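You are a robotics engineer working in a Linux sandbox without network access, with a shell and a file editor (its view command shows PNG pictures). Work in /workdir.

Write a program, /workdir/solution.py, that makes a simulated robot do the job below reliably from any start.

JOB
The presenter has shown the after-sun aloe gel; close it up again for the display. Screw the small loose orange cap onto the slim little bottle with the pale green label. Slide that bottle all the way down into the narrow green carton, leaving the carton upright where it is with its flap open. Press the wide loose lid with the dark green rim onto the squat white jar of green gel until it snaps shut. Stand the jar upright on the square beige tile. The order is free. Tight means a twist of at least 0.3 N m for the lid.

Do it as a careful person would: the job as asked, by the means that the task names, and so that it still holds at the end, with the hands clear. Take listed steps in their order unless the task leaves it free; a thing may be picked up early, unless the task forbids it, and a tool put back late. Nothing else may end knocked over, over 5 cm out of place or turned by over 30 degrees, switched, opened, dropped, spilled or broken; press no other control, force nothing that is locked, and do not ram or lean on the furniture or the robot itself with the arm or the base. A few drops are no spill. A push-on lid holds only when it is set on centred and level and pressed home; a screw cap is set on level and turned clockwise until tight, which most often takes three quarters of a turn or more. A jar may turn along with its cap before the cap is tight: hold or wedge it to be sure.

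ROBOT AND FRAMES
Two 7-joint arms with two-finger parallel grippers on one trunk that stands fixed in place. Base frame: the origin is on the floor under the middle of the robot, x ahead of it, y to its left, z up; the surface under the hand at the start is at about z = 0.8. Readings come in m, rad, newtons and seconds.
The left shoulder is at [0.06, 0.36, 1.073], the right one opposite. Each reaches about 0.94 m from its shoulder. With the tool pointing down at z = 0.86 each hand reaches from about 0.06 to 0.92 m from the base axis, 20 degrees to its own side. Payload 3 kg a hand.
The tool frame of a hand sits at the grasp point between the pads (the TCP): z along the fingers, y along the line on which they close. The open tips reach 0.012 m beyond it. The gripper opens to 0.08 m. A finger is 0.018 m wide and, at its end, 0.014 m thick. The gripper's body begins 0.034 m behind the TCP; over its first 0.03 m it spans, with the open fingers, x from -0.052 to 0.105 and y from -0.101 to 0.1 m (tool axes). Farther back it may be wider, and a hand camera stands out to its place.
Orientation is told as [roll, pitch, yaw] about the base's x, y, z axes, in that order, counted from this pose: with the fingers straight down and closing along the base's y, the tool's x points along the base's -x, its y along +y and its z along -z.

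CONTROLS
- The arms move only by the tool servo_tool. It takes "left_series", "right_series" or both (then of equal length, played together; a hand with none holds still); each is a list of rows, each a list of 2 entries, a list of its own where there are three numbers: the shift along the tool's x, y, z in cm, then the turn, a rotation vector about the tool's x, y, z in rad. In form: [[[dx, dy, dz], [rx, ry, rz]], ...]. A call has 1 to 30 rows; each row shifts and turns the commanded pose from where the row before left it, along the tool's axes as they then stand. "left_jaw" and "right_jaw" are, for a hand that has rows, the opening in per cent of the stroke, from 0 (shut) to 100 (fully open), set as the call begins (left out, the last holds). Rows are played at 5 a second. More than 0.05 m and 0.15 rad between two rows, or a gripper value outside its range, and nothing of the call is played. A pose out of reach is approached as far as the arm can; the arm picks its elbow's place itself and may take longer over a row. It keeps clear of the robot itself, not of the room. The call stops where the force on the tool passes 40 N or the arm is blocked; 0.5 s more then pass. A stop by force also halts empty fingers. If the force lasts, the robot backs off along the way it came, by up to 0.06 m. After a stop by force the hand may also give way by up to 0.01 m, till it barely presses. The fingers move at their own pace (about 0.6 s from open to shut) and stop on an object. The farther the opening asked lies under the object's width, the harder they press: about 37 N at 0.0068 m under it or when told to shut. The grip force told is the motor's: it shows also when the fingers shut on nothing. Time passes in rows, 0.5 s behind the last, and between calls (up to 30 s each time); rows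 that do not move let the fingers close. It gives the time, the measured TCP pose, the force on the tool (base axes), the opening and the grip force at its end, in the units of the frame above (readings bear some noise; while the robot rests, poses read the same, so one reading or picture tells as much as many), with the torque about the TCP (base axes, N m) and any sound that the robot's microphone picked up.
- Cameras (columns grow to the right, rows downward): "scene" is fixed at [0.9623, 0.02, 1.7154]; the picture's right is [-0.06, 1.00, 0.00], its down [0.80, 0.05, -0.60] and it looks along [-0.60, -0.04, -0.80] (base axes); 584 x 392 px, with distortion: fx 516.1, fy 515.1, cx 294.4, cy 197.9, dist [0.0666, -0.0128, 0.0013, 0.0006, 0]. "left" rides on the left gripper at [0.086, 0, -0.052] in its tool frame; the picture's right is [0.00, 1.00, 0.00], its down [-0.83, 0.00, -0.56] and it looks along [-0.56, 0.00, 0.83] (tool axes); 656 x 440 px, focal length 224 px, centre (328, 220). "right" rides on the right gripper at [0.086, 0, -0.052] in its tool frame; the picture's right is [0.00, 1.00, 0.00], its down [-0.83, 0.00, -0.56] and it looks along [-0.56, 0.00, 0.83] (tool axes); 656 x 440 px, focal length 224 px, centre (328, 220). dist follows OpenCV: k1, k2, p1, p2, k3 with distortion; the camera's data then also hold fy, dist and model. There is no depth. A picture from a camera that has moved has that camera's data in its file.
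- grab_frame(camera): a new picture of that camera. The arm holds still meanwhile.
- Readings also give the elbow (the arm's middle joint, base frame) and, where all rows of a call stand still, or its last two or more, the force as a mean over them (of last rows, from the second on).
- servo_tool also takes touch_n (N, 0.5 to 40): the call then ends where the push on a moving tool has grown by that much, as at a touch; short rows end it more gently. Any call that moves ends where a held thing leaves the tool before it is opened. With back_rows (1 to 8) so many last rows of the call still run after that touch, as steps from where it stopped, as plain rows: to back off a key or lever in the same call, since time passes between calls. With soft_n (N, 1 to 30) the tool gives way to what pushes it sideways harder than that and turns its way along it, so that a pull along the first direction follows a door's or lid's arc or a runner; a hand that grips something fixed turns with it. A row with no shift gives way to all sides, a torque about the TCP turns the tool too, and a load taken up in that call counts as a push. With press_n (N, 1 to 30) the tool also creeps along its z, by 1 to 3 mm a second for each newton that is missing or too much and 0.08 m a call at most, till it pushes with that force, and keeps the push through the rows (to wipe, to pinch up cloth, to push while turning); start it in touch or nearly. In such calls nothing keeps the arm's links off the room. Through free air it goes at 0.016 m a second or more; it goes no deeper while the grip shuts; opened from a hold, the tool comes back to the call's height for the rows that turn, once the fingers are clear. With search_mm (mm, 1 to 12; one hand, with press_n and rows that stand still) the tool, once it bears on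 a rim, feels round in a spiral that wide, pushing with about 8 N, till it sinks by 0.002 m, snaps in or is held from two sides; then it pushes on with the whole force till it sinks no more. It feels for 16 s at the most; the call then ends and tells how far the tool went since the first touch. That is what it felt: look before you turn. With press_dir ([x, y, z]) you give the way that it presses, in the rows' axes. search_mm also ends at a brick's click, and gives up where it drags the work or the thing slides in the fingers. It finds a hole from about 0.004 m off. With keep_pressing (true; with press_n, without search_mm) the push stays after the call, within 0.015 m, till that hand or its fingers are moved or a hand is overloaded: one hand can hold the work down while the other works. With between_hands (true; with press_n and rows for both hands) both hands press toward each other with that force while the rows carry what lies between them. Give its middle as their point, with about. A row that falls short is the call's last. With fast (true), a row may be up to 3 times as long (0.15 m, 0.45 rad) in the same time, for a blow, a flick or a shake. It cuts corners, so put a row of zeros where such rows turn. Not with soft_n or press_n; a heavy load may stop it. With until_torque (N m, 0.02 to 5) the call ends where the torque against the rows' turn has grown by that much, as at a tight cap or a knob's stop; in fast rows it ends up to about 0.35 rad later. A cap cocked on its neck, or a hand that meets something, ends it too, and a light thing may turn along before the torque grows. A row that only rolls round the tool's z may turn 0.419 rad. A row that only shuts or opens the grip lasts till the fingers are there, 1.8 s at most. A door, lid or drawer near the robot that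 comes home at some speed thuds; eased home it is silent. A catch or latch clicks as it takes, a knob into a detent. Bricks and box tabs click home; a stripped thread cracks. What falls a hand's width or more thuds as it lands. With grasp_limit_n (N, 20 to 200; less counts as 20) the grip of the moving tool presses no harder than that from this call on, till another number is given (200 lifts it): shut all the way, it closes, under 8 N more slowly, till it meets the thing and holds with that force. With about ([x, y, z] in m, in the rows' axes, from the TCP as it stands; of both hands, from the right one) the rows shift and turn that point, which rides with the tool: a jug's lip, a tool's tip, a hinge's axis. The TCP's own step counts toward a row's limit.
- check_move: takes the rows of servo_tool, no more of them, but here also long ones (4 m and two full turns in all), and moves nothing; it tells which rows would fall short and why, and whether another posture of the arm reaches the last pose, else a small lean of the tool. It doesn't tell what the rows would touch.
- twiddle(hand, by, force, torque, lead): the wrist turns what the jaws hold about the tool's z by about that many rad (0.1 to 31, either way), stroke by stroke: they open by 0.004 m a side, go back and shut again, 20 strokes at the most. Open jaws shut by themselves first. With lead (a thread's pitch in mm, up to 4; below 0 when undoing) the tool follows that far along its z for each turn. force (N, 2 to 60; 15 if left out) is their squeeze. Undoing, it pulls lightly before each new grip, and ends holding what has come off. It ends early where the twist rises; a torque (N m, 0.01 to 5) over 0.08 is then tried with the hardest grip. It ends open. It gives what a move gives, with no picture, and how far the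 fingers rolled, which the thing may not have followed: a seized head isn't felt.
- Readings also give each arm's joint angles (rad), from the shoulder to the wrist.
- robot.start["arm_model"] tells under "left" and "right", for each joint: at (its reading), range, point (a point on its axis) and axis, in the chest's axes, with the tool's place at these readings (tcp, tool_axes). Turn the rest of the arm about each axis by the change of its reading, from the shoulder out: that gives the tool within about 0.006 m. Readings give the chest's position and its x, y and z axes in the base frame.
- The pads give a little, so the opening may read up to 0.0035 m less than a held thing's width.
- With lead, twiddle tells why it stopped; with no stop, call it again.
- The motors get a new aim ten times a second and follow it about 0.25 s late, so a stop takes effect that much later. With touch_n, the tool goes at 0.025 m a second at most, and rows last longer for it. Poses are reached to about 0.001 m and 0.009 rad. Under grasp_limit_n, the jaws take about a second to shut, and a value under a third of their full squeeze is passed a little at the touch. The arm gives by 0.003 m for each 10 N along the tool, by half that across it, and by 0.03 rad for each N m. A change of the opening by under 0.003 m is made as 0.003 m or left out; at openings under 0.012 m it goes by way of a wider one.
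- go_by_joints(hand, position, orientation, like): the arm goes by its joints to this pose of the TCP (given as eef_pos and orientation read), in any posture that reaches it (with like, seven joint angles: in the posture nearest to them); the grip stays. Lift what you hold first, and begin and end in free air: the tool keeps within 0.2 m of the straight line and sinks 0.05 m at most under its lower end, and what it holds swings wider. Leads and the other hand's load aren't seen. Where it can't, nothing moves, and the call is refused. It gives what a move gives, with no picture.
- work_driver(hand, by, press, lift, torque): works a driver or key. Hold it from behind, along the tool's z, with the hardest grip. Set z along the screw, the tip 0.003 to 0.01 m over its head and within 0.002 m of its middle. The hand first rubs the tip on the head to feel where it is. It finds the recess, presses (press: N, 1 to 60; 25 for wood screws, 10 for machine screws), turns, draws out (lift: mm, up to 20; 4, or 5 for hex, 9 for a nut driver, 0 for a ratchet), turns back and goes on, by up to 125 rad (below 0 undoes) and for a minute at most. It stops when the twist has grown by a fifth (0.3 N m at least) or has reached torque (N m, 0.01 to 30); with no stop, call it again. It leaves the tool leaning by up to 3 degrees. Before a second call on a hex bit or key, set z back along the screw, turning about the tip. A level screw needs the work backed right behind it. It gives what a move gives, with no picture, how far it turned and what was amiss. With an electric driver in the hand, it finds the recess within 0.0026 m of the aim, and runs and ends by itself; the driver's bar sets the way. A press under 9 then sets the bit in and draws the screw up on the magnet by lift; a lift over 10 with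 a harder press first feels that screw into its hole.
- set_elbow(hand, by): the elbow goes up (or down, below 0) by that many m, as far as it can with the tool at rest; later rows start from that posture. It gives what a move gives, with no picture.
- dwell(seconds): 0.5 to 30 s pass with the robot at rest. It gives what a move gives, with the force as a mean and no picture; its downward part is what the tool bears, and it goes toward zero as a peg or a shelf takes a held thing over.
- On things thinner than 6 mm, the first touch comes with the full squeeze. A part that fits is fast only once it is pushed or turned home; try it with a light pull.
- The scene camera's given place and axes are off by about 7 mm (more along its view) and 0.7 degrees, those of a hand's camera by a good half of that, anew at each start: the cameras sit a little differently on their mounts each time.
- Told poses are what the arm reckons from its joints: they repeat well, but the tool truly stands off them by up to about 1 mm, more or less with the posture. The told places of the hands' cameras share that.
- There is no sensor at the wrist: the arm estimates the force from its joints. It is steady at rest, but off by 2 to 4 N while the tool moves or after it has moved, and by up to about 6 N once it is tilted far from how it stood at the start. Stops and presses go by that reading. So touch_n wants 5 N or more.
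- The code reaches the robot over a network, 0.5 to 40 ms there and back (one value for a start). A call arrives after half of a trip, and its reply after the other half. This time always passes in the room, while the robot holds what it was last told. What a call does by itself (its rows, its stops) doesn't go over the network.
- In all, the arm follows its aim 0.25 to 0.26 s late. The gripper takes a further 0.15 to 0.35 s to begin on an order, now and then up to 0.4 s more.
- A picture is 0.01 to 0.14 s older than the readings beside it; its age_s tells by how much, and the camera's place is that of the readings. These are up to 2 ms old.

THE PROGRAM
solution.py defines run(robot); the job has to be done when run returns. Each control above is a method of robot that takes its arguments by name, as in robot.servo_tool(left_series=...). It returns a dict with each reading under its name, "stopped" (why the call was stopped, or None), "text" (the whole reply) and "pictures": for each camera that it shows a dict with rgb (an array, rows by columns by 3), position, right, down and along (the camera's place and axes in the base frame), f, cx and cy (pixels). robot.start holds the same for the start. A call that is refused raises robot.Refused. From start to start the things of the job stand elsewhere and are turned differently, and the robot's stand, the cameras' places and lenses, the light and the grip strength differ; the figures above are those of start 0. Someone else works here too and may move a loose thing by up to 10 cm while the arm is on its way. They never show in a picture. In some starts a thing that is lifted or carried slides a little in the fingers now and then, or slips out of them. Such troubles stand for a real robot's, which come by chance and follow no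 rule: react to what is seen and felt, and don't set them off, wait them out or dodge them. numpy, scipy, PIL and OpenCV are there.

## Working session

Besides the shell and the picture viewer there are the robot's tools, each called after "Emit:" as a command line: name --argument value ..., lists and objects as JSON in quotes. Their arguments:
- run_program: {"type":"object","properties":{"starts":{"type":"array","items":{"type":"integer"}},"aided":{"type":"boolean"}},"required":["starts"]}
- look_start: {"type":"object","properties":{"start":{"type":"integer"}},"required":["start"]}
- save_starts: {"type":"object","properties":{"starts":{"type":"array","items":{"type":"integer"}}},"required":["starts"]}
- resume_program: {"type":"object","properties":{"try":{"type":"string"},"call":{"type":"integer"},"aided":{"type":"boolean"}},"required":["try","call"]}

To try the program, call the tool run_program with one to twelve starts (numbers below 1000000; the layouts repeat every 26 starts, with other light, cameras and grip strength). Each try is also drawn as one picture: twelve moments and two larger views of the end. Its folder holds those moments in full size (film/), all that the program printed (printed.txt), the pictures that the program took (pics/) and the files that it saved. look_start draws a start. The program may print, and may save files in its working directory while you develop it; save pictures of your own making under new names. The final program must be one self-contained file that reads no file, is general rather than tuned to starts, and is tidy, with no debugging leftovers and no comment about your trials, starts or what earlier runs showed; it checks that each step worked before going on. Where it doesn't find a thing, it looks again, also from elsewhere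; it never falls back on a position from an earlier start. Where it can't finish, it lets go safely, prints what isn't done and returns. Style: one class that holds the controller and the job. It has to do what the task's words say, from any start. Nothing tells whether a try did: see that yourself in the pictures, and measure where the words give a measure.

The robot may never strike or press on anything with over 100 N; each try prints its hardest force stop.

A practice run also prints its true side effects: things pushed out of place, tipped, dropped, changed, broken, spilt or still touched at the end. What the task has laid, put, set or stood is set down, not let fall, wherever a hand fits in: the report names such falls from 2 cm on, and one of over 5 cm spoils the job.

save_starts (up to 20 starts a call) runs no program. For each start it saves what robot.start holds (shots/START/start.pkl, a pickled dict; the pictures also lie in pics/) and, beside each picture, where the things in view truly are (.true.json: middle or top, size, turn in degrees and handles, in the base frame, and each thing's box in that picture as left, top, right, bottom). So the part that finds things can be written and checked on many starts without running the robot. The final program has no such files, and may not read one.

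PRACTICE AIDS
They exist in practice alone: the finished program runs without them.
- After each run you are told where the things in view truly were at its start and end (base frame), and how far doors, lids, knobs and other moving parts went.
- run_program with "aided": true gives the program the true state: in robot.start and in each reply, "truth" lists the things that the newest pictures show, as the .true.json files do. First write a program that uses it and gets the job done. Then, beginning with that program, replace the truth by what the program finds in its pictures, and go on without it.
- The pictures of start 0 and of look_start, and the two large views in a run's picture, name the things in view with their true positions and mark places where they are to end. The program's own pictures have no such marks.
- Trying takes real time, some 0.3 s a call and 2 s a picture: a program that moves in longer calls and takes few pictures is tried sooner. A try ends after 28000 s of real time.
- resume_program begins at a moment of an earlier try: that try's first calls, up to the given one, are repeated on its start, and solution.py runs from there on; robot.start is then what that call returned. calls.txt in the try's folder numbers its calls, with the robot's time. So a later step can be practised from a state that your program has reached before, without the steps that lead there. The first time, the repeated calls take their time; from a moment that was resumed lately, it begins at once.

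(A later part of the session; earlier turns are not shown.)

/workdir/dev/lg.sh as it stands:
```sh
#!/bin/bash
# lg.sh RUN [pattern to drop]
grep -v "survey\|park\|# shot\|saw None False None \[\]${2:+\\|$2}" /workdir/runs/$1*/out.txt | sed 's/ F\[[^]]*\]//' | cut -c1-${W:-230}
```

Emit:
run_program --starts '[2010,2011,2012,2013,2014,2015,2016,2017]' --aided true

```text
start 2010: the program ran to its end; ended at 197 s after 118 calls; force stops 0; side effects: none; picture: runs/018_start2010/film.png
truly, at the start (base frame, m): aloe gel bottle middle [0.445, -0.084, 0.861], turned -64.0 degrees; gel carton top [0.415, 0.065, 0.802], turned 174.0 degrees; aloe gel jar middle [0.431, 0.153, 0.825], turned 28.0 degrees; swatch tile middle [0.597, -0.199, 0.806], turned -24.0 degrees; gel carton tuck flap middle [0.409, 0.008, 0.95], turned to 19.5 degrees (shut 0.0, open 80.0); gel carton lid middle [0.411, 0.025, 0.94], turned to 170.0 degrees (shut 0.0, open 170.0); lid middle [0.48, 0.28, 0.808], turned -90.0 degrees; gel carton middle [0.415, 0.065, 0.868], turned 174.0 degrees; face mask sachet middle [0.82, 0.202, 0.802]; lid middle [0.65, -0.04, 0.805], turned -90.0 degrees; blue shuttlecock middle [0.755, -0.218, 0.821], turned 25.0 degrees; face mask sachet middle [0.812, 0.085, 0.804]; blue badminton racket middle [0.861, 0.334, 0.814], turned 110.0 degrees; face mask sachet middle [0.885, 0.172, 0.814]; body mask box lid middle [1.004, 0.124, 1.005], turned to -0.0 degrees (shut 0.0, open 170.0); pink shuttlecock middle [0.768, -0.116, 0.821], turned -41.0 degrees
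truly, at the end (base frame, m): aloe gel bottle middle [0.415, 0.064, 0.863], turned 176.0 degrees; gel carton top [0.415, 0.065, 0.802], turned 174.0 degrees; aloe gel jar middle [0.596, -0.202, 0.837], turned 0.0 degrees; swatch tile middle [0.597, -0.199, 0.806], turned -24.0 degrees; water mist bottle trigger middle [0.58, -0.619, 0.98], turned to -0.0 degrees (shut 0.0, open 20.0); makeup brush middle [0.42, -0.58, 0.816], turned -70.0 degrees; water mist bottle middle [0.58, -0.65, 0.912], turned -90.0 degrees
truly, parts that move: gel carton tuck flap turns from 0 (shut) to 80 (open) degrees: 19.5 at the start, 19.5 to 19.6 on the way, 19.6 at the end; gel carton lid turns from 0 (shut) to 170 (open) degrees: 170 at the start, 170 to 170 on the way, 170 at the end; body mask box lid turns from 0 (shut) to 170 (open) degrees: -0 at the start, -0 to -0 on the way, -0 at the end; water mist bottle trigger turns from 0 (shut) to 20 (open) degrees: -0 at the start, -0 to -0 on the way, -0 at the end; face mask box lid turns from 0 (shut) to 170 (open) degrees: -0 at the start, -0 to -0 on the way, -0 at the end

start 2011: the program ran to its end; ended at 251 s after 156 calls; force stops 0; side effects: none; picture: runs/018_start2011/film.png
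truly, at the start (base frame, m): aloe gel bottle middle [0.53, 0.058, 0.861], turned 23.0 degrees; gel carton top [0.491, 0.218, 0.802], turned -120.0 degrees; aloe gel jar middle [0.57, 0.13, 0.825], turned 96.0 degrees; swatch tile middle [0.549, -0.299, 0.806], turned 112.0 degrees; gel carton tuck flap middle [0.541, 0.189, 0.95], turned to 19.5 degrees (shut 0.0, open 80.0); gel carton lid middle [0.526, 0.198, 0.94], turned to 170.0 degrees (shut 0.0, open 170.0); pink shuttlecock middle [0.718, -0.116, 0.821], turned -41.0 degrees; blue shuttlecock middle [0.705, -0.218, 0.821], turned 25.0 degrees; lid middle [0.6, -0.04, 0.805], turned -90.0 degrees; face mask box lid middle [0.954, -0.055, 1.005], turned to -0.0 degrees (shut 0.0, open 170.0); gel carton middle [0.491, 0.218, 0.868], turned -120.0 degrees; face mask sachet middle [0.798, 0.01, 0.807]; face mask sachet middle [0.8, 0.01, 0.802]; face mask box middle [0.954, -0.055, 0.902], turned -89.0 degrees; diving mask middle [0.767, -0.385, 0.85], turned -90.0 degrees; face mask sachet middle [0.762, 0.085, 0.804]
truly, at the end (base frame, m): aloe gel bottle middle [0.491, 0.218, 0.863], turned -140.0 degrees; gel carton top [0.491, 0.218, 0.802], turned -120.0 degrees; aloe gel jar middle [0.55, -0.298, 0.837], turned 48.0 degrees; swatch tile middle [0.549, -0.299, 0.806], turned 112.0 degrees; water mist bottle trigger middle [0.53, -0.619, 0.98], turned to -0.0 degrees (shut 0.0, open 20.0); water mist bottle middle [0.53, -0.65, 0.912], turned -90.0 degrees; makeup brush middle [0.37, -0.58, 0.816], turned -70.0 degrees
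truly, parts that move: gel carton tuck flap turns from 0 (shut) to 80 (open) degrees: 19.5 at the start, 19.5 to 19.5 on the way, 19.5 at the end; gel carton lid turns from 0 (shut) to 170 (open) degrees: 170 at the start, 170 to 170 on the way, 170 at the end; face mask box lid turns from 0 (shut) to 170 (open) degrees: -0 at the start, -0 to -0 on the way, -0 at the end; water mist bottle trigger turns from 0 (shut) to 20 (open) degrees: -0 at the start, -0 to -0 on the way, -0 at the end; body mask box lid turns from 0 (shut) to 170 (open) degrees: -0 at the start, -0 to -0 on the way, -0 at the end
Setback: the jar does not sit well in the fingers

start 2012: the program ran to its end; ended at 175 s after 102 calls; force stops 0; side effects: none; picture: runs/018_start2012/film.png
truly, at the start (base frame, m): aloe gel bottle middle [0.582, 0.23, 0.861], turned -16.0 degrees; gel carton top [0.422, -0.04, 0.802], turned -154.0 degrees; aloe gel jar middle [0.382, 0.137, 0.825], turned -136.0 degrees; swatch tile middle [0.472, -0.147, 0.806], turned -84.0 degrees; gel carton tuck flap middle [0.447, -0.092, 0.95], turned to 19.5 degrees (shut 0.0, open 80.0); gel carton lid middle [0.44, -0.076, 0.94], turned to 170.0 degrees (shut 0.0, open 170.0); blue shuttlecock middle [0.705, -0.168, 0.821], turned 25.0 degrees; gel carton middle [0.422, -0.04, 0.868], turned -154.0 degrees; pink shuttlecock middle [0.718, -0.066, 0.821], turned -41.0 degrees; lid middle [0.43, 0.33, 0.808], turned -90.0 degrees; lid middle [0.6, 0.01, 0.805], turned -90.0 degrees; diving mask middle [0.767, -0.336, 0.85], turned -90.0 degrees; face mask box lid middle [0.954, -0.005, 1.005], turned to -0.0 degrees (shut 0.0, open 170.0); blue badminton racket middle [0.811, 0.384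, 0.814], turned 110.0 degrees; face mask sachet middle [0.77, 0.252, 0.802]; snorkel middle [0.786, -0.346, 0.824], turned -90.0 degrees
truly, at the end (base frame, m): aloe gel bottle middle [0.421, -0.042, 0.863], turned 143.0 degrees; gel carton top [0.422, -0.04, 0.802], turned -154.0 degrees; aloe gel jar middle [0.462, -0.158, 0.837], turned -116.0 degrees; swatch tile middle [0.472, -0.147, 0.806], turned -84.0 degrees; water mist bottle trigger middle [0.53, -0.569, 0.98], turned to -0.0 degrees (shut 0.0, open 20.0); water mist bottle middle [0.53, -0.6, 0.912], turned -90.0 degrees; makeup brush middle [0.37, -0.53, 0.816], turned -70.0 degrees
truly, parts that move: gel carton tuck flap turns from 0 (shut) to 80 (open) degrees: 19.5 at the start, 19.5 to 19.6 on the way, 19.6 at the end; gel carton lid turns from 0 (shut) to 170 (open) degrees: 170 at the start, 170 to 170 on the way, 170 at the end; face mask box lid turns from 0 (shut) to 170 (open) degrees: -0 at the start, -0 to -0 on the way, -0 at the end; body mask box lid turns from 0 (shut) to 170 (open) degrees: -0 at the start, -0 to -0 on the way, -0 at the end; water mist bottle trigger turns from 0 (shut) to 20 (open) degrees: -0 at the start, -0 to -0 on the way, -0 at the end

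start 2013: the program ran to its end; ended at 730 s after 416 calls; force stops 1, the hardest at 40 N; side effects: none; picture: runs/018_start2013/film.png
truly, at the start (base frame, m): aloe gel bottle middle [0.454, 0.102, 0.861], turned 104.0 degrees; gel carton top [0.413, 0.043, 0.802], turned -74.0 degrees; aloe gel jar middle [0.532, 0.264, 0.825], turned 165.0 degrees; swatch tile middle [0.342, -0.066, 0.806], turned -174.0 degrees; gel carton tuck flap middle [0.469, 0.058, 0.95], turned to 19.5 degrees (shut 0.0, open 80.0); gel carton lid middle [0.452, 0.054, 0.94], turned to 170.0 degrees (shut 0.0, open 170.0); gel carton middle [0.413, 0.043, 0.868], turned -74.0 degrees; lid middle [0.38, 0.28, 0.808], turned -90.0 degrees; lid middle [0.55, -0.04, 0.805], turned -90.0 degrees; pink shuttlecock middle [0.668, -0.116, 0.821], turned -41.0 degrees; blue shuttlecock middle [0.655, -0.218, 0.821], turned 25.0 degrees; face mask sachet middle [0.712, 0.085, 0.804]; blue badminton racket middle [0.761, 0.334, 0.814], turned 110.0 degrees; face mask sachet middle [0.748, 0.01, 0.807]; face mask sachet middle [0.75, 0.01, 0.802]; face mask sachet middle [0.72, 0.202, 0.802]
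truly, at the end (base frame, m): aloe gel bottle middle [0.478, -0.18, 0.861], turned -179.0 degrees; gel carton top [0.413, 0.043, 0.802], turned -74.0 degrees; aloe gel jar middle [0.3, -0.261, 0.825], turned -130.0 degrees; swatch tile middle [0.341, -0.066, 0.806], turned -174.0 degrees; water mist bottle trigger middle [0.48, -0.619, 0.98], turned to -0.0 degrees (shut 0.0, open 20.0); water mist bottle middle [0.48, -0.65, 0.912], turned -90.0 degrees; makeup brush middle [0.32, -0.58, 0.816], turned -70.0 degrees
truly, parts that move: gel carton tuck flap turns from 0 (shut) to 80 (open) degrees: 19.5 at the start, 19.5 to 19.5 on the way, 19.5 at the end; gel carton lid turns from 0 (shut) to 170 (open) degrees: 170 at the start, 170 to 170 on the way, 170 at the end; water mist bottle trigger turns from 0 (shut) to 20 (open) degrees: -0 at the start, -0 to -0 on the way, -0 at the end; body mask box lid turns from 0 (shut) to 170 (open) degrees: -0 at the start, -0 to -0 on the way, -0 at the end; face mask box lid turns from 0 (shut) to 170 (open) degrees: -0 at the start, -0 to -0 on the way, -0 at the end
Setback: the fingers met something above the cap
Setback: the lid slipped out of the right hand
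Setback: the fingers met something above the cap
Setback: the right hand has no clear way
Setback: the fingers met something above the cap
Setback: the fingers met something above the cap
Setback: the fingers met something above the cap
Setback: only the lid came along
Setback: the fingers met something above the cap
Setback: the fingers met something above the cap
Not done: the bottle is not capped and in its carton
Not done: the jar is not shut and on its tile

start 2014: the program ran to its end; ended at 850 s after 402 calls; force stops 0; side effects: gel box tipped; gel box was pushed out of place; picture: runs/018_start2014/film.png
truly, at the start (base frame, m): aloe gel bottle middle [0.384, 0.022, 0.861], turned 108.0 degrees; gel carton top [0.454, -0.28, 0.802], turned 162.0 degrees; aloe gel jar middle [0.491, 0.257, 0.825], turned -87.0 degrees; swatch tile middle [0.314, -0.265, 0.806], turned 139.0 degrees; gel carton lid middle [0.441, -0.318, 0.94], turned to 170.0 degrees (shut 0.0, open 170.0); gel carton tuck flap middle [0.436, -0.335, 0.95], turned to 19.5 degrees (shut 0.0, open 80.0); blue shuttlecock middle [0.655, -0.268, 0.821], turned 25.0 degrees; blue badminton racket middle [0.761, 0.284, 0.814], turned 110.0 degrees; gel carton middle [0.454, -0.28, 0.868], turned 162.0 degrees; pink shuttlecock middle [0.668, -0.166, 0.821], turned -41.0 degrees; diving mask middle [0.717, -0.435, 0.85], turned -90.0 degrees; face mask sachet middle [0.72, 0.152, 0.802]; face mask box lid middle [0.904, -0.105, 1.005], turned to -0.0 degrees (shut 0.0, open 170.0); face mask sachet middle [0.785, 0.122, 0.814]; snorkel middle [0.736, -0.446, 0.824], turned -90.0 degrees; lid middle [0.38, 0.23, 0.808], turned -90.0 degrees
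truly, at the end (base frame, m): aloe gel bottle middle [0.476, 0.18, 0.861], turned -85.0 degrees; gel carton top [0.455, -0.279, 0.82], turned 172.0 degrees; aloe gel jar middle [0.318, -0.264, 0.837], turned -141.0 degrees; swatch tile middle [0.314, -0.265, 0.806], turned 139.0 degrees; water mist bottle trigger middle [0.48, -0.669, 0.98], turned to -0.0 degrees (shut 0.0, open 20.0); water mist bottle middle [0.48, -0.7, 0.912], turned -90.0 degrees; makeup brush middle [0.32, -0.63, 0.816], turned -70.0 degrees; gel carton lid middle [0.434, -0.422, 0.819], turned to 170.0 degrees (shut 0.0, open 170.0); gel carton tuck flap middle [0.432, -0.435, 0.805], turned to 19.7 degrees (shut 0.0, open 80.0); gel carton middle [0.446, -0.342, 0.838], turned 172.0 degrees; lid middle [0.318, -0.264, 0.86], turned -115.0 degrees
truly, parts that move: gel carton lid turns from 0 (shut) to 170 (open) degrees: 170 at the start, 170 to 170.1 on the way, 170 at the end; gel carton tuck flap turns from 0 (shut) to 80 (open) degrees: 19.5 at the start, -45 to 19.7 on the way, 19.7 at the end; face mask box lid turns from 0 (shut) to 170 (open) degrees: -0 at the start, -0 to -0 on the way, -0 at the end; body mask box lid turns from 0 (shut) to 170 (open) degrees: -0 at the start, -0 to -0 on the way, -0 at the end; kitchen scale tare button slides from 0 (shut) to 2 (open) mm: -0 at the start, -0 to -0 on the way, -0 at the end; water mist bottle trigger turns from 0 (shut) to 20 (open) degrees: -0 at the start, -0 to -0 on the way, -0 at the end
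Setback: the right hand did not arrive: stopped in row 7 (right hand): the arm was blocked (forearm on something outside); the commanded pose is now the measured one
Setback: the right hand did not arrive: stopped in row 3 (right hand): the arm was blocked (forearm on something outside); the commanded pose is now the measured one
Setback: the right hand did not arrive: stopped in row 2 (right hand): the arm was blocked (forearm on something outside); the commanded pose is now the measured one
Setback: the carton is not to be seen
Setback: the carton is not to be seen
Setback: the carton is not to be seen
Setback: the carton is not to be seen
Setback: the carton is not to be seen
Setback: the carton is not to be seen
Setback: the carton is not to be seen
Not done: the bottle is not capped and in its carton

start 2015: the program ran to its end; ended at 308 s after 178 calls; force stops 0; side effects: none; picture: runs/018_start2015/film.png
truly, at the start (base frame, m): aloe gel bottle middle [0.47, 0.097, 0.861], turned -54.0 degrees; gel carton top [0.538, -0.196, 0.802], turned 169.0 degrees; aloe gel jar middle [0.503, 0.308, 0.825], turned -173.0 degrees; swatch tile middle [0.451, -0.355, 0.806], turned -60.0 degrees; gel carton lid middle [0.531, -0.236, 0.94], turned to 170.0 degrees (shut 0.0, open 170.0); gel carton tuck flap middle [0.527, -0.253, 0.95], turned to 19.5 degrees (shut 0.0, open 80.0); gel carton middle [0.538, -0.196, 0.868], turned 169.0 degrees; blue shuttlecock middle [0.655, -0.218, 0.821], turned 25.0 degrees; pink shuttlecock middle [0.668, -0.116, 0.821], turned -41.0 degrees; lid middle [0.55, -0.04, 0.805], turned -90.0 degrees; lid middle [0.38, 0.28, 0.808], turned -90.0 degrees; face mask sachet middle [0.72, 0.202, 0.802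]; diving mask middle [0.717, -0.386, 0.85], turned -90.0 degrees; blue badminton racket middle [0.761, 0.334, 0.814], turned 110.0 degrees; face mask sachet middle [0.748, 0.01, 0.807]; face mask sachet middle [0.75, 0.01, 0.802]
truly, at the end (base frame, m): gel carton top [0.538, -0.197, 0.802], turned 172.0 degrees; aloe gel jar middle [0.45, -0.357, 0.837], turned 163.0 degrees; swatch tile middle [0.451, -0.355, 0.806], turned -60.0 degrees; water mist bottle trigger middle [0.48, -0.619, 0.98], turned to -0.0 degrees (shut 0.0, open 20.0); water mist bottle middle [0.48, -0.65, 0.912], turned -90.0 degrees; makeup brush middle [0.32, -0.58, 0.816], turned -70.0 degrees; lid middle [0.45, -0.357, 0.86], turned -82.0 degrees; gel carton tuck flap middle [0.53, -0.254, 0.95], turned to 19.6 degrees (shut 0.0, open 80.0)
truly, parts that move: gel carton lid turns from 0 (shut) to 170 (open) degrees: 170 at the start, 170 to 170 on the way, 170 at the end; gel carton tuck flap turns from 0 (shut) to 80 (open) degrees: 19.5 at the start, 19.5 to 19.6 on the way, 19.6 at the end; body mask box lid turns from 0 (shut) to 170 (open) degrees: -0 at the start, -0 to -0 on the way, -0 at the end; face mask box lid turns from 0 (shut) to 170 (open) degrees: -0 at the start, -0 to -0 on the way, -0 at the end; water mist bottle trigger turns from 0 (shut) to 20 (open) degrees: -0 at the start, -0 to -0 on the way, -0 at the end
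Setback: the cap slipped out of the right hand
Setback: the right hand has no clear way
Setback: the right hand has no clear way

start 2016: the program ran to its end; ended at 181 s after 104 calls; force stops 0; side effects: none; picture: runs/018_start2016/film.png
truly, at the start (base frame, m): aloe gel bottle middle [0.51, 0.238, 0.861], turned -79.0 degrees; gel carton top [0.409, 0.08, 0.802], turned 76.0 degrees; aloe gel jar middle [0.504, 0.033, 0.825], turned 104.0 degrees; swatch tile middle [0.33, -0.19, 0.806], turned 57.0 degrees; pink shuttlecock middle [0.668, -0.166, 0.821], turned -41.0 degrees; blue shuttlecock middle [0.655, -0.268, 0.821], turned 25.0 degrees; lid middle [0.55, -0.09, 0.805], turned -90.0 degrees; gel carton tuck flap middle [0.353, 0.094, 0.95], turned to 19.5 degrees (shut 0.0, open 80.0); gel carton lid middle [0.37, 0.09, 0.94], turned to 170.0 degrees (shut 0.0, open 170.0); gel carton middle [0.409, 0.08, 0.868], turned 76.0 degrees; lid middle [0.38, 0.23, 0.808], turned -90.0 degrees; face mask sachet middle [0.748, -0.04, 0.807]; face mask sachet middle [0.75, -0.04, 0.802]; diving mask middle [0.716, -0.436, 0.85], turned -90.0 degrees; face mask box lid middle [0.904, -0.105, 1.005], turned to -0.0 degrees (shut 0.0, open 170.0); face mask sachet middle [0.712, 0.035, 0.804]
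truly, at the end (base frame, m): aloe gel bottle middle [0.409, 0.081, 0.863], turned 91.0 degrees; gel carton top [0.409, 0.08, 0.802], turned 76.0 degrees; aloe gel jar middle [0.331, -0.193, 0.837], turned -133.0 degrees; swatch tile middle [0.33, -0.19, 0.806], turned 57.0 degrees; water mist bottle trigger middle [0.48, -0.669, 0.98], turned to -0.0 degrees (shut 0.0, open 20.0); water mist bottle middle [0.48, -0.7, 0.912], turned -90.0 degrees; makeup brush middle [0.32, -0.63, 0.816], turned -70.0 degrees
truly, parts that move: gel carton tuck flap turns from 0 (shut) to 80 (open) degrees: 19.5 at the start, 19.5 to 19.5 on the way, 19.5 at the end; gel carton lid turns from 0 (shut) to 170 (open) degrees: 170 at the start, 170 to 170 on the way, 170 at the end; face mask box lid turns from 0 (shut) to 170 (open) degrees: -0 at the start, -0 to -0 on the way, -0 at the end; body mask box lid turns from 0 (shut) to 170 (open) degrees: -0 at the start, -0 to -0 on the way, -0 at the end; water mist bottle trigger turns from 0 (shut) to 20 (open) degrees: -0 at the start, -0 to -0 on the way, -0 at the end

start 2017: the program ran to its end; ended at 171 s after 105 calls; force stops 0; side effects: none; picture: runs/018_start2017/film.png
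truly, at the start (base frame, m): aloe gel bottle middle [0.557, 0.206, 0.861], turned -82.0 degrees; gel carton top [0.407, -0.034, 0.802], turned 65.0 degrees; aloe gel jar middle [0.532, 0.073, 0.825], turned 27.0 degrees; swatch tile middle [0.395, -0.38, 0.806], turned 39.0 degrees; blue shuttlecock middle [0.705, -0.268, 0.821], turned 25.0 degrees; pink shuttlecock middle [0.718, -0.166, 0.821], turned -41.0 degrees; diving mask middle [0.767, -0.435, 0.85], turned -90.0 degrees; lid middle [0.43, 0.23, 0.808], turned -90.0 degrees; lid middle [0.6, -0.09, 0.805], turned -90.0 degrees; snorkel middle [0.786, -0.446, 0.824], turned -90.0 degrees; face mask box lid middle [0.954, -0.105, 1.005], turned to -0.0 degrees (shut 0.0, open 170.0); blue badminton racket middle [0.811, 0.284, 0.814], turned 110.0 degrees; gel carton lid middle [0.371, -0.017, 0.94], turned to 170.0 degrees (shut 0.0, open 170.0); gel carton middle [0.407, -0.034, 0.868], turned 65.0 degrees; face mask sachet middle [0.798, -0.04, 0.807]; face mask sachet middle [0.77, 0.152, 0.802]
truly, at the end (base frame, m): aloe gel bottle middle [0.407, -0.033, 0.863], turned 84.0 degrees; gel carton top [0.407, -0.034, 0.802], turned 65.0 degrees; aloe gel jar middle [0.397, -0.38, 0.837], turned 0.0 degrees; swatch tile middle [0.395, -0.38, 0.806], turned 39.0 degrees; water mist bottle trigger middle [0.53, -0.669, 0.98], turned to -0.0 degrees (shut 0.0, open 20.0); lid middle [0.397, -0.38, 0.86], turned -120.0 degrees; water mist bottle middle [0.53, -0.7, 0.912], turned -90.0 degrees; makeup brush middle [0.37, -0.63, 0.816], turned -70.0 degrees
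truly, parts that move: face mask box lid turns from 0 (shut) to 170 (open) degrees: -0 at the start, -0 to -0 on the way, -0 at the end; gel carton lid turns from 0 (shut) to 170 (open) degrees: 170 at the start, 170 to 170 on the way, 170 at the end; water mist bottle trigger turns from 0 (shut) to 20 (open) degrees: -0 at the start, -0 to -0 on the way, -0 at the end; gel carton tuck flap turns from 0 (shut) to 80 (open) degrees: 19.5 at the start, 19.5 to 19.7 on the way, 19.7 at the end; body mask box lid turns from 0 (shut) to 170 (open) degrees: -0 at the start, -0 to -0 on the way, -0 at the end
```

```bash
cd /workdir/dev && W=200 ./lg.sh 018_start2013 "twist" | sed 's/ Tz[^ ]*//' | head -90
```

```text
  # found {'carton': (0.83, [1.1, 0.9, 0.0], 0.0), 'bottle': (0.67, [1.4, 1.7, 0.0], 0.0), 'jar': (0.88, [1.0, 2.1, -0.5], 0.0), 'lid': (0.74, [1.5, 1.6, 0.0], 0.0), 'cap': (0.91, [0.0, 2.0, 0.0], 0.0
16 t31 pick/jaws l [0.3296,0.561,1.1981][-0.003,0.002,0.0] o0.0441 g0.0    
17 t35 approach/travel l [0.4598,0.1386,0.996][0.0,-0.456,-1.712] o0.0441 g0.0    
  # saw bottle True (0.88, [-0.1, 0.3, 0.0]) []
19 t37 approach/travel l [0.4559,0.1195,0.96][0.0,-0.456,-1.708] o0.0441 g0.2    
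  # saw bottle True (0.87, [-0.1, 0.0, 0.0]) []
21 t39 bring/pick l [0.4547,0.1095,0.9411][-0.002,-0.449,-1.707] o0.0441 g0.0    
22 t40 pick/touch l [0.454,0.1019,0.924][-0.004,-0.449,-1.707] o0.0441 g0.0    
23 t42 pick/jaws l [0.454,0.1019,0.924][-0.004,-0.449,-1.707] o0.0173 g31.1    
24 t43 bring/pick l [0.4549,0.1129,0.9463][-0.003,-0.449,-1.708] o0.0173 g31.3    bottle[0.455,0.113,0.883]y104t0
25 t44 bring/pick l [0.4575,0.1279,0.9785][-0.004,-0.447,-1.707] o0.0173 g31.0    bottle[0.457,0.128,0.915]y104t0
  # held bottle 0.8 [-5.340e-02  4.000e-04 -1.123e-01  4.200e-03  4.382e-01  0.000e+00] [0.5, 0.0, 0.1]
27 t50 put/travel l [0.4806,-0.1806,0.9552][-0.005,-0.444,-0.3] o0.0171 g30.7    bottle[0.479,-0.181,0.892]y-179t0
28 t53 put/touch l [0.4795,-0.1817,0.9241][0.004,-0.437,-0.304] o0.0171 g31.1  TOUCH  bottle[0.478,-0.181,0.861]y-179t1
29 t54 release/jaws l [0.4803,-0.1803,0.9243][0.004,-0.437,-0.304] o0.0441 g0.1    bottle[0.478,-0.18,0.861]y-179t0
30 t55 bring/put l [0.4593,-0.1737,0.9687][0.002,-0.438,-0.304] o0.0441 g0.1    
33 t70 pick/jaws r [0.3321,-0.5603,1.1988][0.003,-0.001,0.004] o0.0441 g0.0    
34 t75 approach/travel r [0.3776,0.2823,1.0008][0.0,0.0,0.857] o0.0441 g0.1    
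35 t76 approach/travel r [0.3787,0.2821,1.0012][0.002,0.0,0.848] o0.0441 g0.1    
  # saw cap True (0.99, [-0.0, 1.0, 0.0]) []
37 t78 approach/travel r [0.3804,0.2815,0.8544][0.002,0.0,0.848] o0.0441 g0.0    
  # saw cap True (0.96, [-0.2, 0.8, 0.0]) []
39 t79 bring/pick r [0.3797,0.2814,0.8323][0.002,0.0,0.848] o0.0441 g0.1    
40 t81 pick/touch r [0.3804,0.2807,0.8143][0.002,0.0,0.848] o0.0441 g0.1    
41 t82 pick/jaws r [0.3803,0.2807,0.8144][0.002,0.0,0.841] o0.023 g31.1    
42 t84 bring/pick r [0.3804,0.2807,0.8397][0.002,0.0,0.841] o0.023 g30.9    cap[0.38,0.28,0.833]y-90t0
43 t85 bring/pick r [0.3801,0.2803,0.8744][0.002,0.0,0.841] o0.023 g30.6    cap[0.38,0.279,0.868]y-90t0
  # held cap 0.87 [-0.0002  0.0002 -0.014   0.0001 -0.0019  0.    ] [-0.2, 0.2, 0.4]
45 t91 put/travel r [0.4218,-0.0801,0.8442][-0.009,0.004,1.446] o0.023 g30.8    cap[0.422,-0.081,0.838]y-54t0
46 t93 put/touch r [0.4212,-0.0801,0.8246][-0.005,0.002,1.449] o0.023 g31.2  TOUCH  cap[0.421,-0.081,0.818]y-54t0
47 t94 release/jaws r [0.4212,-0.0801,0.8246][-0.005,0.002,1.449] o0.0439 g0.1    tile[0.341,-0.066,0.806]y-174t0 cap[0.422,-0.081,0.808]y-53t0
48 t95 bring/put r [0.4208,-0.0797,0.8746][-0.007,0.002,1.449] o0.0439 g0.1    
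51 t100 pick/jaws l [0.3301,0.5601,1.1999][0.005,-0.002,0.002] o0.0441 g0.0    
52 t104 approach/travel l [0.4225,-0.0791,0.9963][0.002,0.003,-0.969] o0.0441 g0.1    
53 t105 approach/travel l [0.4216,-0.0798,0.9991][0.0,0.002,-0.969] o0.0441 g0.0    
  # saw cap True (0.97, [0.4, 0.6, 0.0]) []
55 t107 approach/travel l [0.4225,-0.0797,0.8547][0.0,0.003,-0.969] o0.0441 g0.1    
  # saw cap True (0.89, [-0.3, 0.4, 0.0]) []
57 t108 take/pick l [0.4227,-0.0811,0.8318][0.002,0.002,-0.977] o0.0441 g0.0    
58 t110 pick/touch l [0.4227,-0.081,0.8241][-0.003,-0.002,-0.976] o0.0441 g0.2  TOUCH  
  # SETBACK RuntimeError: the fingers met something above the cap
  # found {'carton': (0.8, [1.2, 1.2, 0.0], 0.0), 'bottle': (0.52, [1.5, 0.8, 0.0], 0.0), 'jar': (0.87, [1.1, 2.4, -0.5], 0.0), 'lid': (0.72, [1.6, 1.3, 0.0], 0.0), 'cap': (0.9, [0.4, 0.7, 0.0], 0.0),
73 t141 pick/jaws r [0.3323,-0.5617,1.1977][0.009,-0.002,0.005] o0.08 g0.1    
74 t145 approach/travel r [0.5519,-0.0391,0.9996][-0.002,-0.002,1.543] o0.08 g0.0    
  # saw lid True (0.93, [0.7, 0.9, 0.0]) []
76 t148 approach/travel r [0.5503,-0.0381,0.8541][-0.002,-0.002,1.543] o0.08 g0.1    
  # saw lid True (0.85, [0.3, 0.7, 0.0]) []
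78 t150 take/pick r [0.5496,-0.0395,0.8329][-0.002,-0.002,1.543] o0.08 g0.1    
79 t151 pick/touch r [0.5507,-0.0389,0.8134][0.0,-0.002,1.534] o0.08 g0.1    
80 t152 pick/jaws r [0.5507,-0.0388,0.8133][0.0,-0.002,1.534] o0.0709 g31.1    
81 t154 take/pick r [0.5506,-0.039,0.8383][0.0,-0.002,1.534] o0.0709 g31.2    lid[0.55,-0.04,0.83]y-90t0
82 t155 take/pick r [0.5502,-0.0391,0.8737][0.0,-0.002,1.534] o0.0709 g30.9    lid[0.55,-0.04,0.866]y-90t0
  # held lid 0.93 [-0.0006  0.0001 -0.0128  0.0016 -0.0033  0.    ] [0.1, 0.3, -0.1]
84 t158 approach/travel r [0.5886,0.0743,0.9545][0.005,0.007,1.476] o0.0025 g0.0  stopped in row 8 (right hand): the held thing left the tool; the commanded pose is now the measured one t
  # SETBACK RuntimeError: the lid slipped out of the right hand
  # found {'carton': (0.81, [1.1, 1.1, 0.0], 0.0), 'bottle': (0.54, [1.8, 1.5, 0.0], 0.0), 'jar': (0.88, [1.2, 2.0, -0.5], 0.0), 'lid': (0.73, [2.1, 1.9, 0.0], 0.0), 'cap': (0.91, [0.3, 0.8, 0.0], 0.0
99 t194 study_cap/travel l [0.4216,-0.0827,0.881][-0.004,0.002,-0.794] o0.08 g0.0    
100 t195 study_cap/travel l [0.4223,-0.0804,0.88][-0.004,0.002,-0.794] o0.08 g0.0    
102 t197 pick/jaws l [0.4221,-0.0805,0.88][0.003,-0.001,-0.794] o0.0441 g0.1    
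103 t198 approach/travel l [0.4212,-0.0809,0.9998][-0.002,-0.005,-0.977] o0.0441 g0.0    
  # saw cap True (0.98, [0.4, 0.8, 0.0]) []
105 t200 approach/travel l [0.4219,-0.0803,0.8551][0.005,0.002,-0.969] o0.0441 g0.0    
  # saw cap True (0.9, [-0.1, 0.5, 0.0]) []
107 t202 take/pick l [0.4222,-0.08,0.8324][0.005,0.002,-0.969] o0.0441 g0.0    
108 t203 pick/touch l [0.4222,-0.0798,0.8239][0.0,0.0,-0.971] o0.0441 g0.2  TOUCH  
  # SETBACK RuntimeError: the fingers met something above the cap
  # found {'carton': (0.84, [0.8, 1.0, 0.0], 0.0), 'bottle': (0.66, [1.4, 0.8, 0.0], 0.0), 'jar': (0.89, [1.2, 1.9, -0.5], 0.0), 'lid': (0.77, [1.7, 1.7, 0.0], 0.0), 'cap': (0.93, [0.0, 0.4, 0.0], 0.0
124 t242 pick/jaws r [0.3285,-0.5576,1.1996][-0.002,0.0,-0.004] o0.08 g0.0    
125 t247 approach/travel r [0.623,0.0638,0.9932][-0.003,0.304,0.564] o0.08 g0.1    
  # saw lid True (0.99, [0.8, 0.6, 0.0]) []
127 t249 approach/travel r [0.5863,0.0397,0.8554][0.004,0.297,0.563] o0.08 g0.0    
  # saw lid True (0.85, [0.9, 0.6, 0.0]) []
129 t250 bring/pick r [0.5799,0.0363,0.834][0.003,0.295,0.566] o0.08 g0.0    
130 t252 pick/touch r [0.5758,0.0333,0.8168][-0.005,0.298,0.562] o0.08 g0.0    
131 t253 pick/jaws r [0.576,0.033,0.8171][-0.005,0.298,0.562] o0.0707 g31.1    
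132 t254 bring/pick r [0.5819,0.037,0.8412][-0.005,0.298,0.562] o0.0707 g31.3    lid[0.581,0.036,0.829]y-74t0
133 t256 bring/pick r [0.5912,0.0424,0.8734][-0.002,0.304,0.564] o0.0707 g31.3    lid[0.59,0.042,0.861]y-74t0
  # held lid 0.95 [ 4.400e-03  1.000e-04 -1.650e-02  2.000e-04 -3.022e-01  0.000e+00] [-0.5, 0.1, 0.3]
135 t258 put/travel r [0.6001,-0.04,0.8471][0.0,0.302,0.618] o0.0707 g30.8    lid[0.599,-0.041,0.835]y-70t0
136 t260 put/touch r [0.6005,-0.0403,0.8174][0.0,0.302,0.618] o0.0707 g30.8  TOUCH  lid[0.6,-0.041,0.805]y-70t0
137 t261 release/jaws r [0.5994,-0.0405,0.8172][0.0,0.302,0.618] o0.08 g0.1    lid[0.599,-0.041,0.805]y-70t0
138 t262 bring/put r [0.6117,-0.0319,0.8653][0.0,0.302,0.618] o0.08 g0.0    
139 t263 pick/jaws r [0.6116,-0.0318,0.8649][0.0,0.302,0.618] o0.08 g0.0    
140 t264 approach/travel r [0.5997,-0.0405,0.9994][0.003,0.0,0.629] o0.08 g0.0    
  # saw lid True (0.89, [1.1, 0.4, 0.0]) []
142 t267 approach/travel r [0.6005,-0.0402,0.8544][0.002,-0.004,0.62] o0.08 g0.2    
  # saw lid True (0.81, [1.0, 0.4, 0.0]) []
144 t268 take/pick r [0.5999,-0.0414,0.832][-0.003,0.007,0.62] o0.08 g0.0    
145 t270 pick/touch r [0.5999,-0.0403,0.8134][0.002,-0.004,0.619] o0.08 g0.1    
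146 t271 pick/jaws r [0.5999,-0.0402,0.8136][0.002,-0.005,0.625] o0.0707 g30.3    
```

View /workdir/runs/018_start2013/film.png

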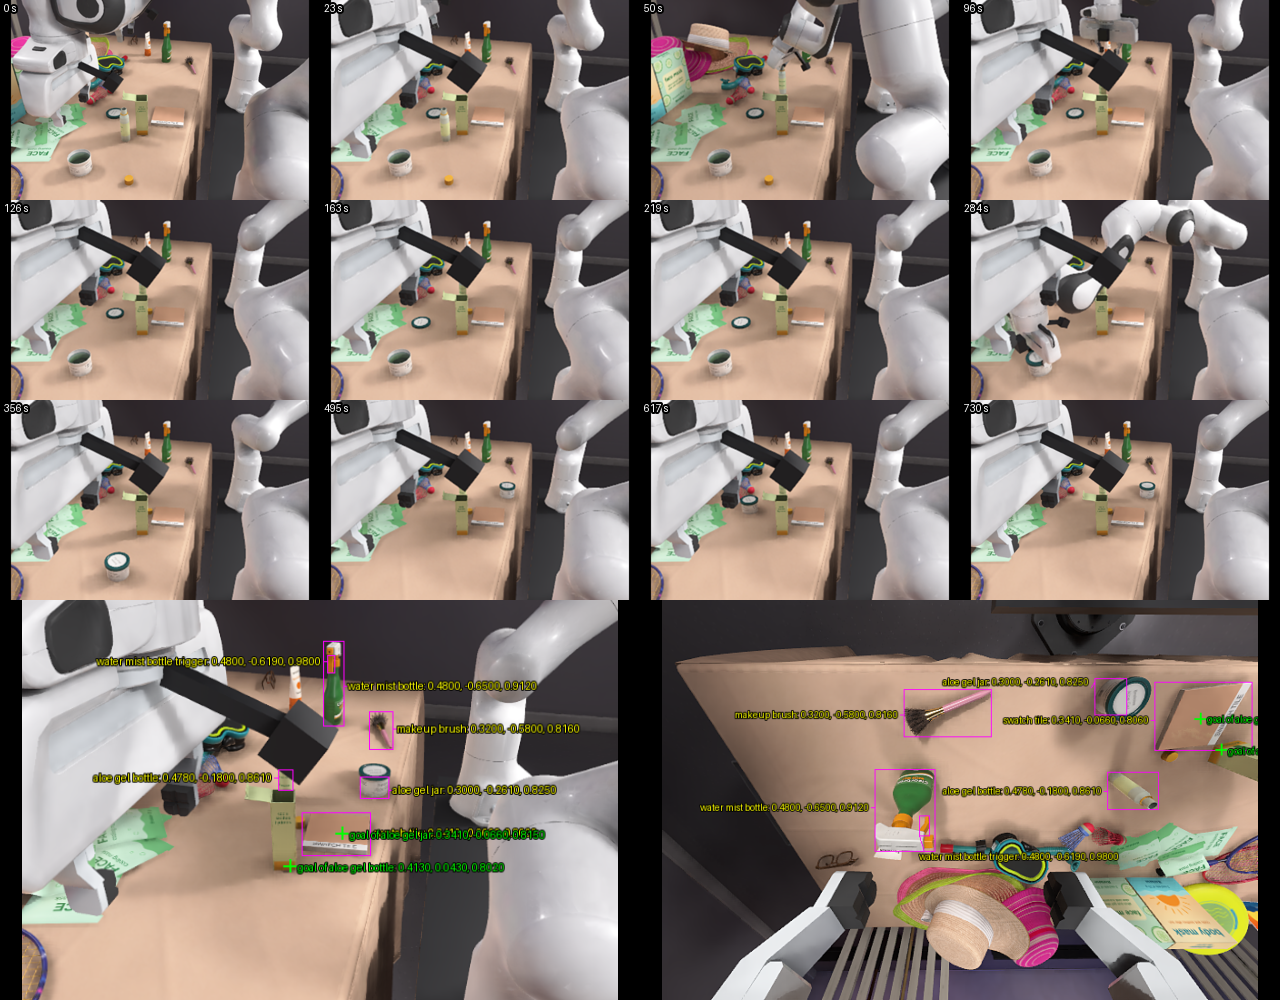

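```bash
cd /workdir/dev && W=220 ./lg.sh 018_start2014 "twist" | sed 's/ Tz[^ ]*//' | head -75; cat vt.py; ls; ls /workdir/shots | tr '\n' ' '
```

```text
  # found {'carton': (0.89, [0.9, 0.8, 0.0], 0.0), 'bottle': (0.83, [2.1, 0.3, 0.0], 0.0), 'jar': (0.92, [1.7, 0.3, -0.5], 0.0), 'lid': (0.81, [2.9, 0.3, 0.0], 0.0), 'cap': (0.91, [2.3, -0.0, 0.0], 0.0), 'tile': (0.76, [
15 t28 pick/jaws l [0.3291,0.5609,1.1975][-0.001,0.004,-0.002] o0.0439 g0.0    
16 t30 approach/travel l [0.3823,0.2298,0.9982][-0.005,0.002,-0.295] o0.0439 g0.1    
  # saw cap True (1.0, [2.5, -0.9, 0.0]) []
18 t32 approach/travel l [0.3818,0.2296,0.8545][0.0,0.0,-0.297] o0.0439 g0.0    
  # saw cap True (0.95, [1.5, -0.8, 0.0]) []
20 t34 take/pick l [0.3814,0.229,0.8316][0.0,-0.002,-0.297] o0.0439 g0.0    
21 t36 pick/touch l [0.3821,0.2293,0.8137][0.0,-0.002,-0.297] o0.0439 g0.2    
22 t37 pick/jaws l [0.3821,0.2294,0.8137][0.0,-0.002,-0.297] o0.0225 g43.2    
23 t38 take/pick l [0.3818,0.2295,0.8387][0.0,-0.002,-0.295] o0.0225 g43.2    cap[0.38,0.23,0.833]y-90t0
24 t39 take/pick l [0.3815,0.2296,0.8741][0.0,-0.002,-0.295] o0.0225 g43.0    cap[0.379,0.23,0.869]y-90t0
  # held cap 0.89 [-0.0023 -0.0001 -0.0131  0.0001  0.0003  0.    ] [0.3, 0.2, 0.0]
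26 t42 approach/travel l [0.3864,0.0217,0.9645][0.003,0.004,0.81] o0.0225 g43.2    cap[0.385,0.02,0.959]y-27t0
  # held cap 0.84 [-0.0025 -0.     -0.0129  0.0001 -0.0007  0.    ] [-0.3, -0.1, 0.6]
  # saw bottle True (0.87, [0.7, 0.9, 0.0]) []
28 t44 screw_cap_on/set_on l [0.3862,0.0248,0.9382][-0.002,0.002,0.808] o0.0225 g42.9    cap[0.385,0.023,0.933]y-27t0
29 t45 set_on/touch l [0.3865,0.0245,0.9355][-0.002,0.002,0.808] o0.0225 g43.1  TOUCH  cap[0.385,0.023,0.93]y-27t0
30 t46 screw_cap_on/set_on l [0.386,0.025,0.9377][-0.002,0.0,0.817] o0.0225 g43.6    cap[0.384,0.024,0.932]y-26t0
31 t47 set_on/touch l [0.3862,0.0249,0.9357][-0.001,0.0,0.819] o0.0225 g43.7  TOUCH  cap[0.385,0.024,0.93]y-26t0
32 t48 screw_cap_on/set_on l [0.3861,0.025,0.9379][-0.002,0.0,0.808] o0.0225 g43.1    cap[0.385,0.024,0.933]y-27t0
33 t49 set_on/touch l [0.3866,0.0236,0.9355][-0.002,0.0,0.808] o0.0225 g43.5  TOUCH  cap[0.385,0.022,0.93]y-27t0
34 t50 screw_cap_on/set_on l [0.3861,0.0256,0.9382][0.005,-0.003,0.808] o0.0225 g43.0    cap[0.385,0.024,0.933]y-27t0
35 t51 set_on/touch l [0.3867,0.026,0.9356][0.005,-0.002,0.808] o0.0225 g43.1  TOUCH  cap[0.385,0.025,0.93]y-27t0
36 t52 screw_cap_on/set_on l [0.3846,0.0241,0.9382][-0.002,0.0,0.817] o0.0225 g43.2    cap[0.383,0.023,0.933]y-26t0
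37 t54 set_on/touch l [0.3851,0.0246,0.926][-0.002,0.002,0.817] o0.0225 g43.5  TOUCH  bottle[0.384,0.023,0.861]y108t0 cap[0.384,0.023,0.921]y-26t0
38 t55 pack_bottle/screw_cap_on l [0.3853,0.0243,0.9259][-0.002,0.0,0.817] o0.0225 g43.2    cap[0.384,0.023,0.92]y-26t0
39 t61 screw_cap_on/screw l [0.3823,0.0215,0.9239][0.0,0.001,-2.698] o0.0225 g43.0    bottle[0.384,0.022,0.861]y102t0 cap[0.384,0.022,0.918]y132t0
40 t64 screw_cap_on/screw l [0.3819,0.0236,0.9232][0.003,0.002,2.293] o0.0225 g43.0    bottle[0.383,0.022,0.861]y76t0 cap[0.383,0.022,0.918]y58t0
41 t66 pack_bottle/screw_cap_on l [0.3817,0.0246,0.9595][0.0,0.002,2.294] o0.0225 g42.8    bottle[0.383,0.023,0.897]y76t0 cap[0.383,0.023,0.954]y58t0
  # held capped bottle 0.87 [-0.0008  0.0002 -0.1232  0.002  -0.0097  0.    ] [-0.4, 0.4, 0.3]
43 t72 tighten_cap/travel l [0.4397,0.1728,0.9991][-0.005,0.012,0.021] o0.0225 g43.1    bottle[0.437,0.172,0.937]y-55t1 cap[0.438,0.173,0.993]y-72t1
44 t74 tighten_cap/travel l [0.4519,0.2019,1.0073][0.003,0.01,0.819] o0.0225 g42.7    bottle[0.45,0.2,0.945]y-9t1 cap[0.45,0.2,1.002]y-26t1
  # held capped bottle 0.89 [-0.0008  0.0005 -0.1231  0.003  -0.0098  0.    ] [0.2, 0.7, 0.2]
46 t75 pack_bottle/tighten_cap l [0.4508,0.2015,1.0075][-0.005,0.014,0.827] o0.0225 g43.0    bottle[0.449,0.199,0.945]y-9t1 cap[0.449,0.2,1.002]y-26t1
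47 t77 tighten_cap/jaws r [0.3325,-0.5608,1.1981][0.005,0.0,0.009] o0.0799 g0.1    cap[0.45,0.2,1.002]y-26t1
48 t82 pack_bottle/tighten_cap r [0.4478,0.0509,1.1614][0.014,-1.457,1.564] o0.0799 g0.0    cap[0.449,0.2,1.002]y-26t1
49 t83 pack_bottle/tighten_cap r [0.4492,0.05,1.1611][-0.012,-1.448,1.59] o0.0799 g0.1    
50 t86 pack_bottle/tighten_cap r [0.4504,0.1144,0.9494][-0.025,-1.449,1.601] o0.0799 g0.1  stopped in row 7 (right hand): the arm was blocked (forearm on something outside); the commanded pose is now the measu
51 t86 tighten_cap/jaws r [0.4504,0.1144,0.9494][-0.028,-1.449,1.604] o0.0799 g0.0    bottle[0.449,0.199,0.945]y-9t1 carton[0.454,-0.281,0.869]y161t2
52 t88 pack_bottle/tighten_cap r [0.4492,0.05,1.1602][-0.019,-1.447,1.586] o0.0799 g0.0   thud carton[0.452,-0.285,0.87]y162t5
  # SETBACK RuntimeError: the right hand did not arrive: stopped in row 7 (right hand): the arm was blocked (forearm on something outside); the commanded pose is now the measured one
54 t95 let_go l [0.4508,0.2014,1.0565][-0.005,0.014,0.825] o0.0225 g43.1    bottle[0.449,0.199,0.994]y-9t1 cap[0.449,0.2,1.051]y-26t1
  # held capped bottle 0.83 [-0.0008  0.0004 -0.1232  0.0029 -0.0085  0.    ] [0.4, 0.7, 0.3]
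56 t99 put/travel l [0.4601,0.0999,0.9535][0.0,0.004,-0.663] o0.0225 g43.1    bottle[0.458,0.101,0.891]y-94t0 cap[0.459,0.101,0.948]y-111t0
57 t101 put/touch l [0.4609,0.1001,0.9233][0.005,0.01,-0.661] o0.0225 g42.7  TOUCH  bottle[0.459,0.102,0.861]y-94t1 cap[0.459,0.101,0.918]y-111t1
58 t102 release/jaws l [0.4601,0.0996,0.9234][0.005,0.01,-0.661] o0.0436 g0.0    bottle[0.457,0.102,0.861]y-94t0 cap[0.457,0.102,0.918]y-111t0
59 t103 let_go/put l [0.4602,0.1,0.9734][0.004,0.01,-0.661] o0.0436 g0.0    
  # found {'carton': (0.84, [-1.1, -5.4, -2.0], 0.0), 'capped bottle': (0.83, [2.1, 0.7, 0.0], 0.0), 'jar': (0.93, [2.0, 0.5, -0.5], 0.0), 'lid': (0.82, [3.2, 1.3, 0.0], 0.0), 'tile': (0.7, [4.0, 1.0, 0.0], 0.0)} missing
74 t134 pick/jaws l [0.3288,0.5587,1.1993][-0.005,0.002,0.002] o0.0796 g0.0    
75 t138 approach/travel l [0.5521,-0.0902,1.0][0.001,0.001,0.398] o0.0796 g0.0    
  # saw lid True (0.97, [2.7, 1.1, 0.0]) []
77 t140 approach/travel l [0.5525,-0.0908,0.8549][0.002,0.002,0.396] o0.0796 g0.1    
  # saw lid True (0.86, [0.8, 0.7, 0.0]) []
79 t141 take/pick l [0.5514,-0.0899,0.8325][0.002,0.002,0.398] o0.0796 g0.1    
80 t143 pick/touch l [0.5512,-0.0888,0.8147][-0.007,0.002,0.396] o0.0796 g0.0    
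81 t144 pick/jaws l [0.5508,-0.0887,0.8146][-0.007,0.002,0.398] o0.0709 g43.1    lid[0.55,-0.089,0.805]y-90t0
82 t145 take/pick l [0.5504,-0.089,0.8395][-0.007,0.002,0.398] o0.0709 g42.8    lid[0.549,-0.09,0.83]y-90t0
83 t146 take/pick l [0.5508,-0.0891,0.8742][0.0,0.0,0.398] o0.0709 g43.2    lid[0.55,-0.09,0.865]y-90t0
  # held lid 1.0 [-0.0006 -0.     -0.0139  0.0033 -0.0148  0.    ] [0.2, 0.6, 0.3]
85 t150 approach/travel l [0.4935,0.2577,0.9274][-0.003,-0.001,0.899] o0.0709 g43.1    lid[0.493,0.257,0.918]y-61t0
  # held lid 1.01 [-0.0007 -0.     -0.0139  0.0041 -0.0146  0.    ] [0.1, 0.1, 0.5]
  # saw jar True (0.99, [-0.2, 0.2, -0.5]) []
87 t152 shut_jar/set_on l [0.4917,0.2571,0.8665][-0.005,0.009,0.897] o0.0709 g43.2    lid[0.491,0.256,0.857]y-61t0
88 t153 set_on/touch l [0.4921,0.2582,0.8578][-0.002,0.012,0.899] o0.0709 g42.9  TOUCH snap lid[0.491,0.257,0.849]y-61t0
89 t154 stand_jar/shut_jar l [0.4922,0.2583,0.8574][-0.002,0.01,0.899] o0.0709 g42.7    lid[0.491,0.257,0.848]y-61t0
90 t156 stand_jar/shut_jar l [0.4922,0.2585,0.8822][-0.002,0.012,0.899] o0.0709 g42.2    jar[0.491,0.257,0.849]y-87t0 lid[0.491,0.257,0.873]y-61t0
91 t162 approach/travel l [0.3197,-0.2636,0.9812][-0.005,-0.002,-0.044] o0.0709 g42.7    jar[0.319,-0.264,0.948]y-141t1 lid[0.318,-0.264,0.972]y-115t1
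92 t163 approach/travel l [0.3187,-0.2651,0.9796][0.003,0.004,-0.044] o0.0709 g43.4    jar[0.318,-0.265,0.947]y-141t0 lid[0.318,-0.265,0.97]y-115t0
  # held shut jar 0.96 [ 0.0004  0.0002 -0.0579  0.0054 -0.0231  0.    ] [0.4, 0.1, -0.8]
  # saw tile True (0.86, [4.6, 0.7, 0.0]) []
94 t165 put/travel l [0.3191,-0.2642,0.8998][-0.003,0.021,-0.042] o0.0709 g42.5    jar[0.317,-0.264,0.867]y-141t1 lid[0.317,-0.264,0.891]y-115t1
95 t167 put/touch l [0.3192,-0.2643,0.8694][-0.003,0.021,-0.042] o0.0709 g43.0  TOUCH  jar[0.318,-0.264,0.837]y-141t0 lid[0.318,-0.264,0.86]y-115t0
96 t168 release/jaws l [0.3192,-0.2643,0.8695][-0.003,0.021,-0.042] o0.0799 g0.2    
97 t169 stand_jar/put l [0.3205,-0.2641,0.92][0.0,0.021,-0.042] o0.0799 g0.1    
100 t176 pick/jaws l [0.3296,0.5604,1.1982][-0.007,-0.002,0.004] o0.0439 g0.1    
import sys, glob, time, numpy as np, cv2, os
from views import *
src="".join(open("src/"+f).read() for f in ("a_head.py","b_motion.py","c_vision.py","d_job.py"))
if not os.path.exists("vmod.py") or open("vmod.py").read()!=src: open("vmod.py","w").write(src)
import vmod; from vmod import *
class Fake:
    def __init__(s): s.start={h+k:[0,0,0] for h in HANDS for k in("_eef_pos","_orientation")}
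    def grab_frame(s,camera): return {"pictures":{camera:s.pic}}
class V(AloeGelJob):
    def __init__(s): s.P={h:np.zeros(6) for h in HANDS}; s.O={}; super().__init__(Fake())
    def pose(s,h): return s.P[h].copy()
    def opening(s,h): return s.O[h]
    def set(s,shot): s.robot.pic=shot["pic"]; h=shot["cam"]; s.P[h]=np.array(shot["pose"]); s.O[h]=shot["opening"] or 0.08; return h
    def view(s,shot): v=s.look(s.set(shot)); v.shot=shot; return v
def true(shot,n):
    t=shot["truth"][{"capped bottle":"bottle","shut jar":"jar","full carton":"carton"}.get(n,n)]
    z=t["centre"][2]-t["size"][2]/2
    return np.array([*t["centre"][:2],.8 if abs(z-.8)<.0015 else z,0,0,np.radians(t["yaw"]+90)])
RUNS=sorted(glob.glob("/workdir/runs/009*")+glob.glob("/workdir/runs/010*"))
def setup(r):
    A=shots(r); j=V(); return j,A,[j.view(s) for s in A if s["tag"]=="survey"][:4]
base.py
build.sh
cal.pkl
col.py
common.py
dl.sh
geo.py
geo2.py
kin.py
lg.sh
mont.py
old
plan.py
rect.py
short.py
src
sub.py
t1.py
t10.py
t11.py
t12.py
t13.py
t14.py
t2.py
t3.py
t4.py
t5.py
t6.py
t7.py
t8.py
t9.py
v
views.py
vmod.py
vt.py
0 1 10 11 12 13 14 15 16 17 18 19 2 20 21 22 23 24 25 26 27 28 29 3 30 31 32 33 34 35 36 37 38 39 4 5 6 7 8 9 
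```

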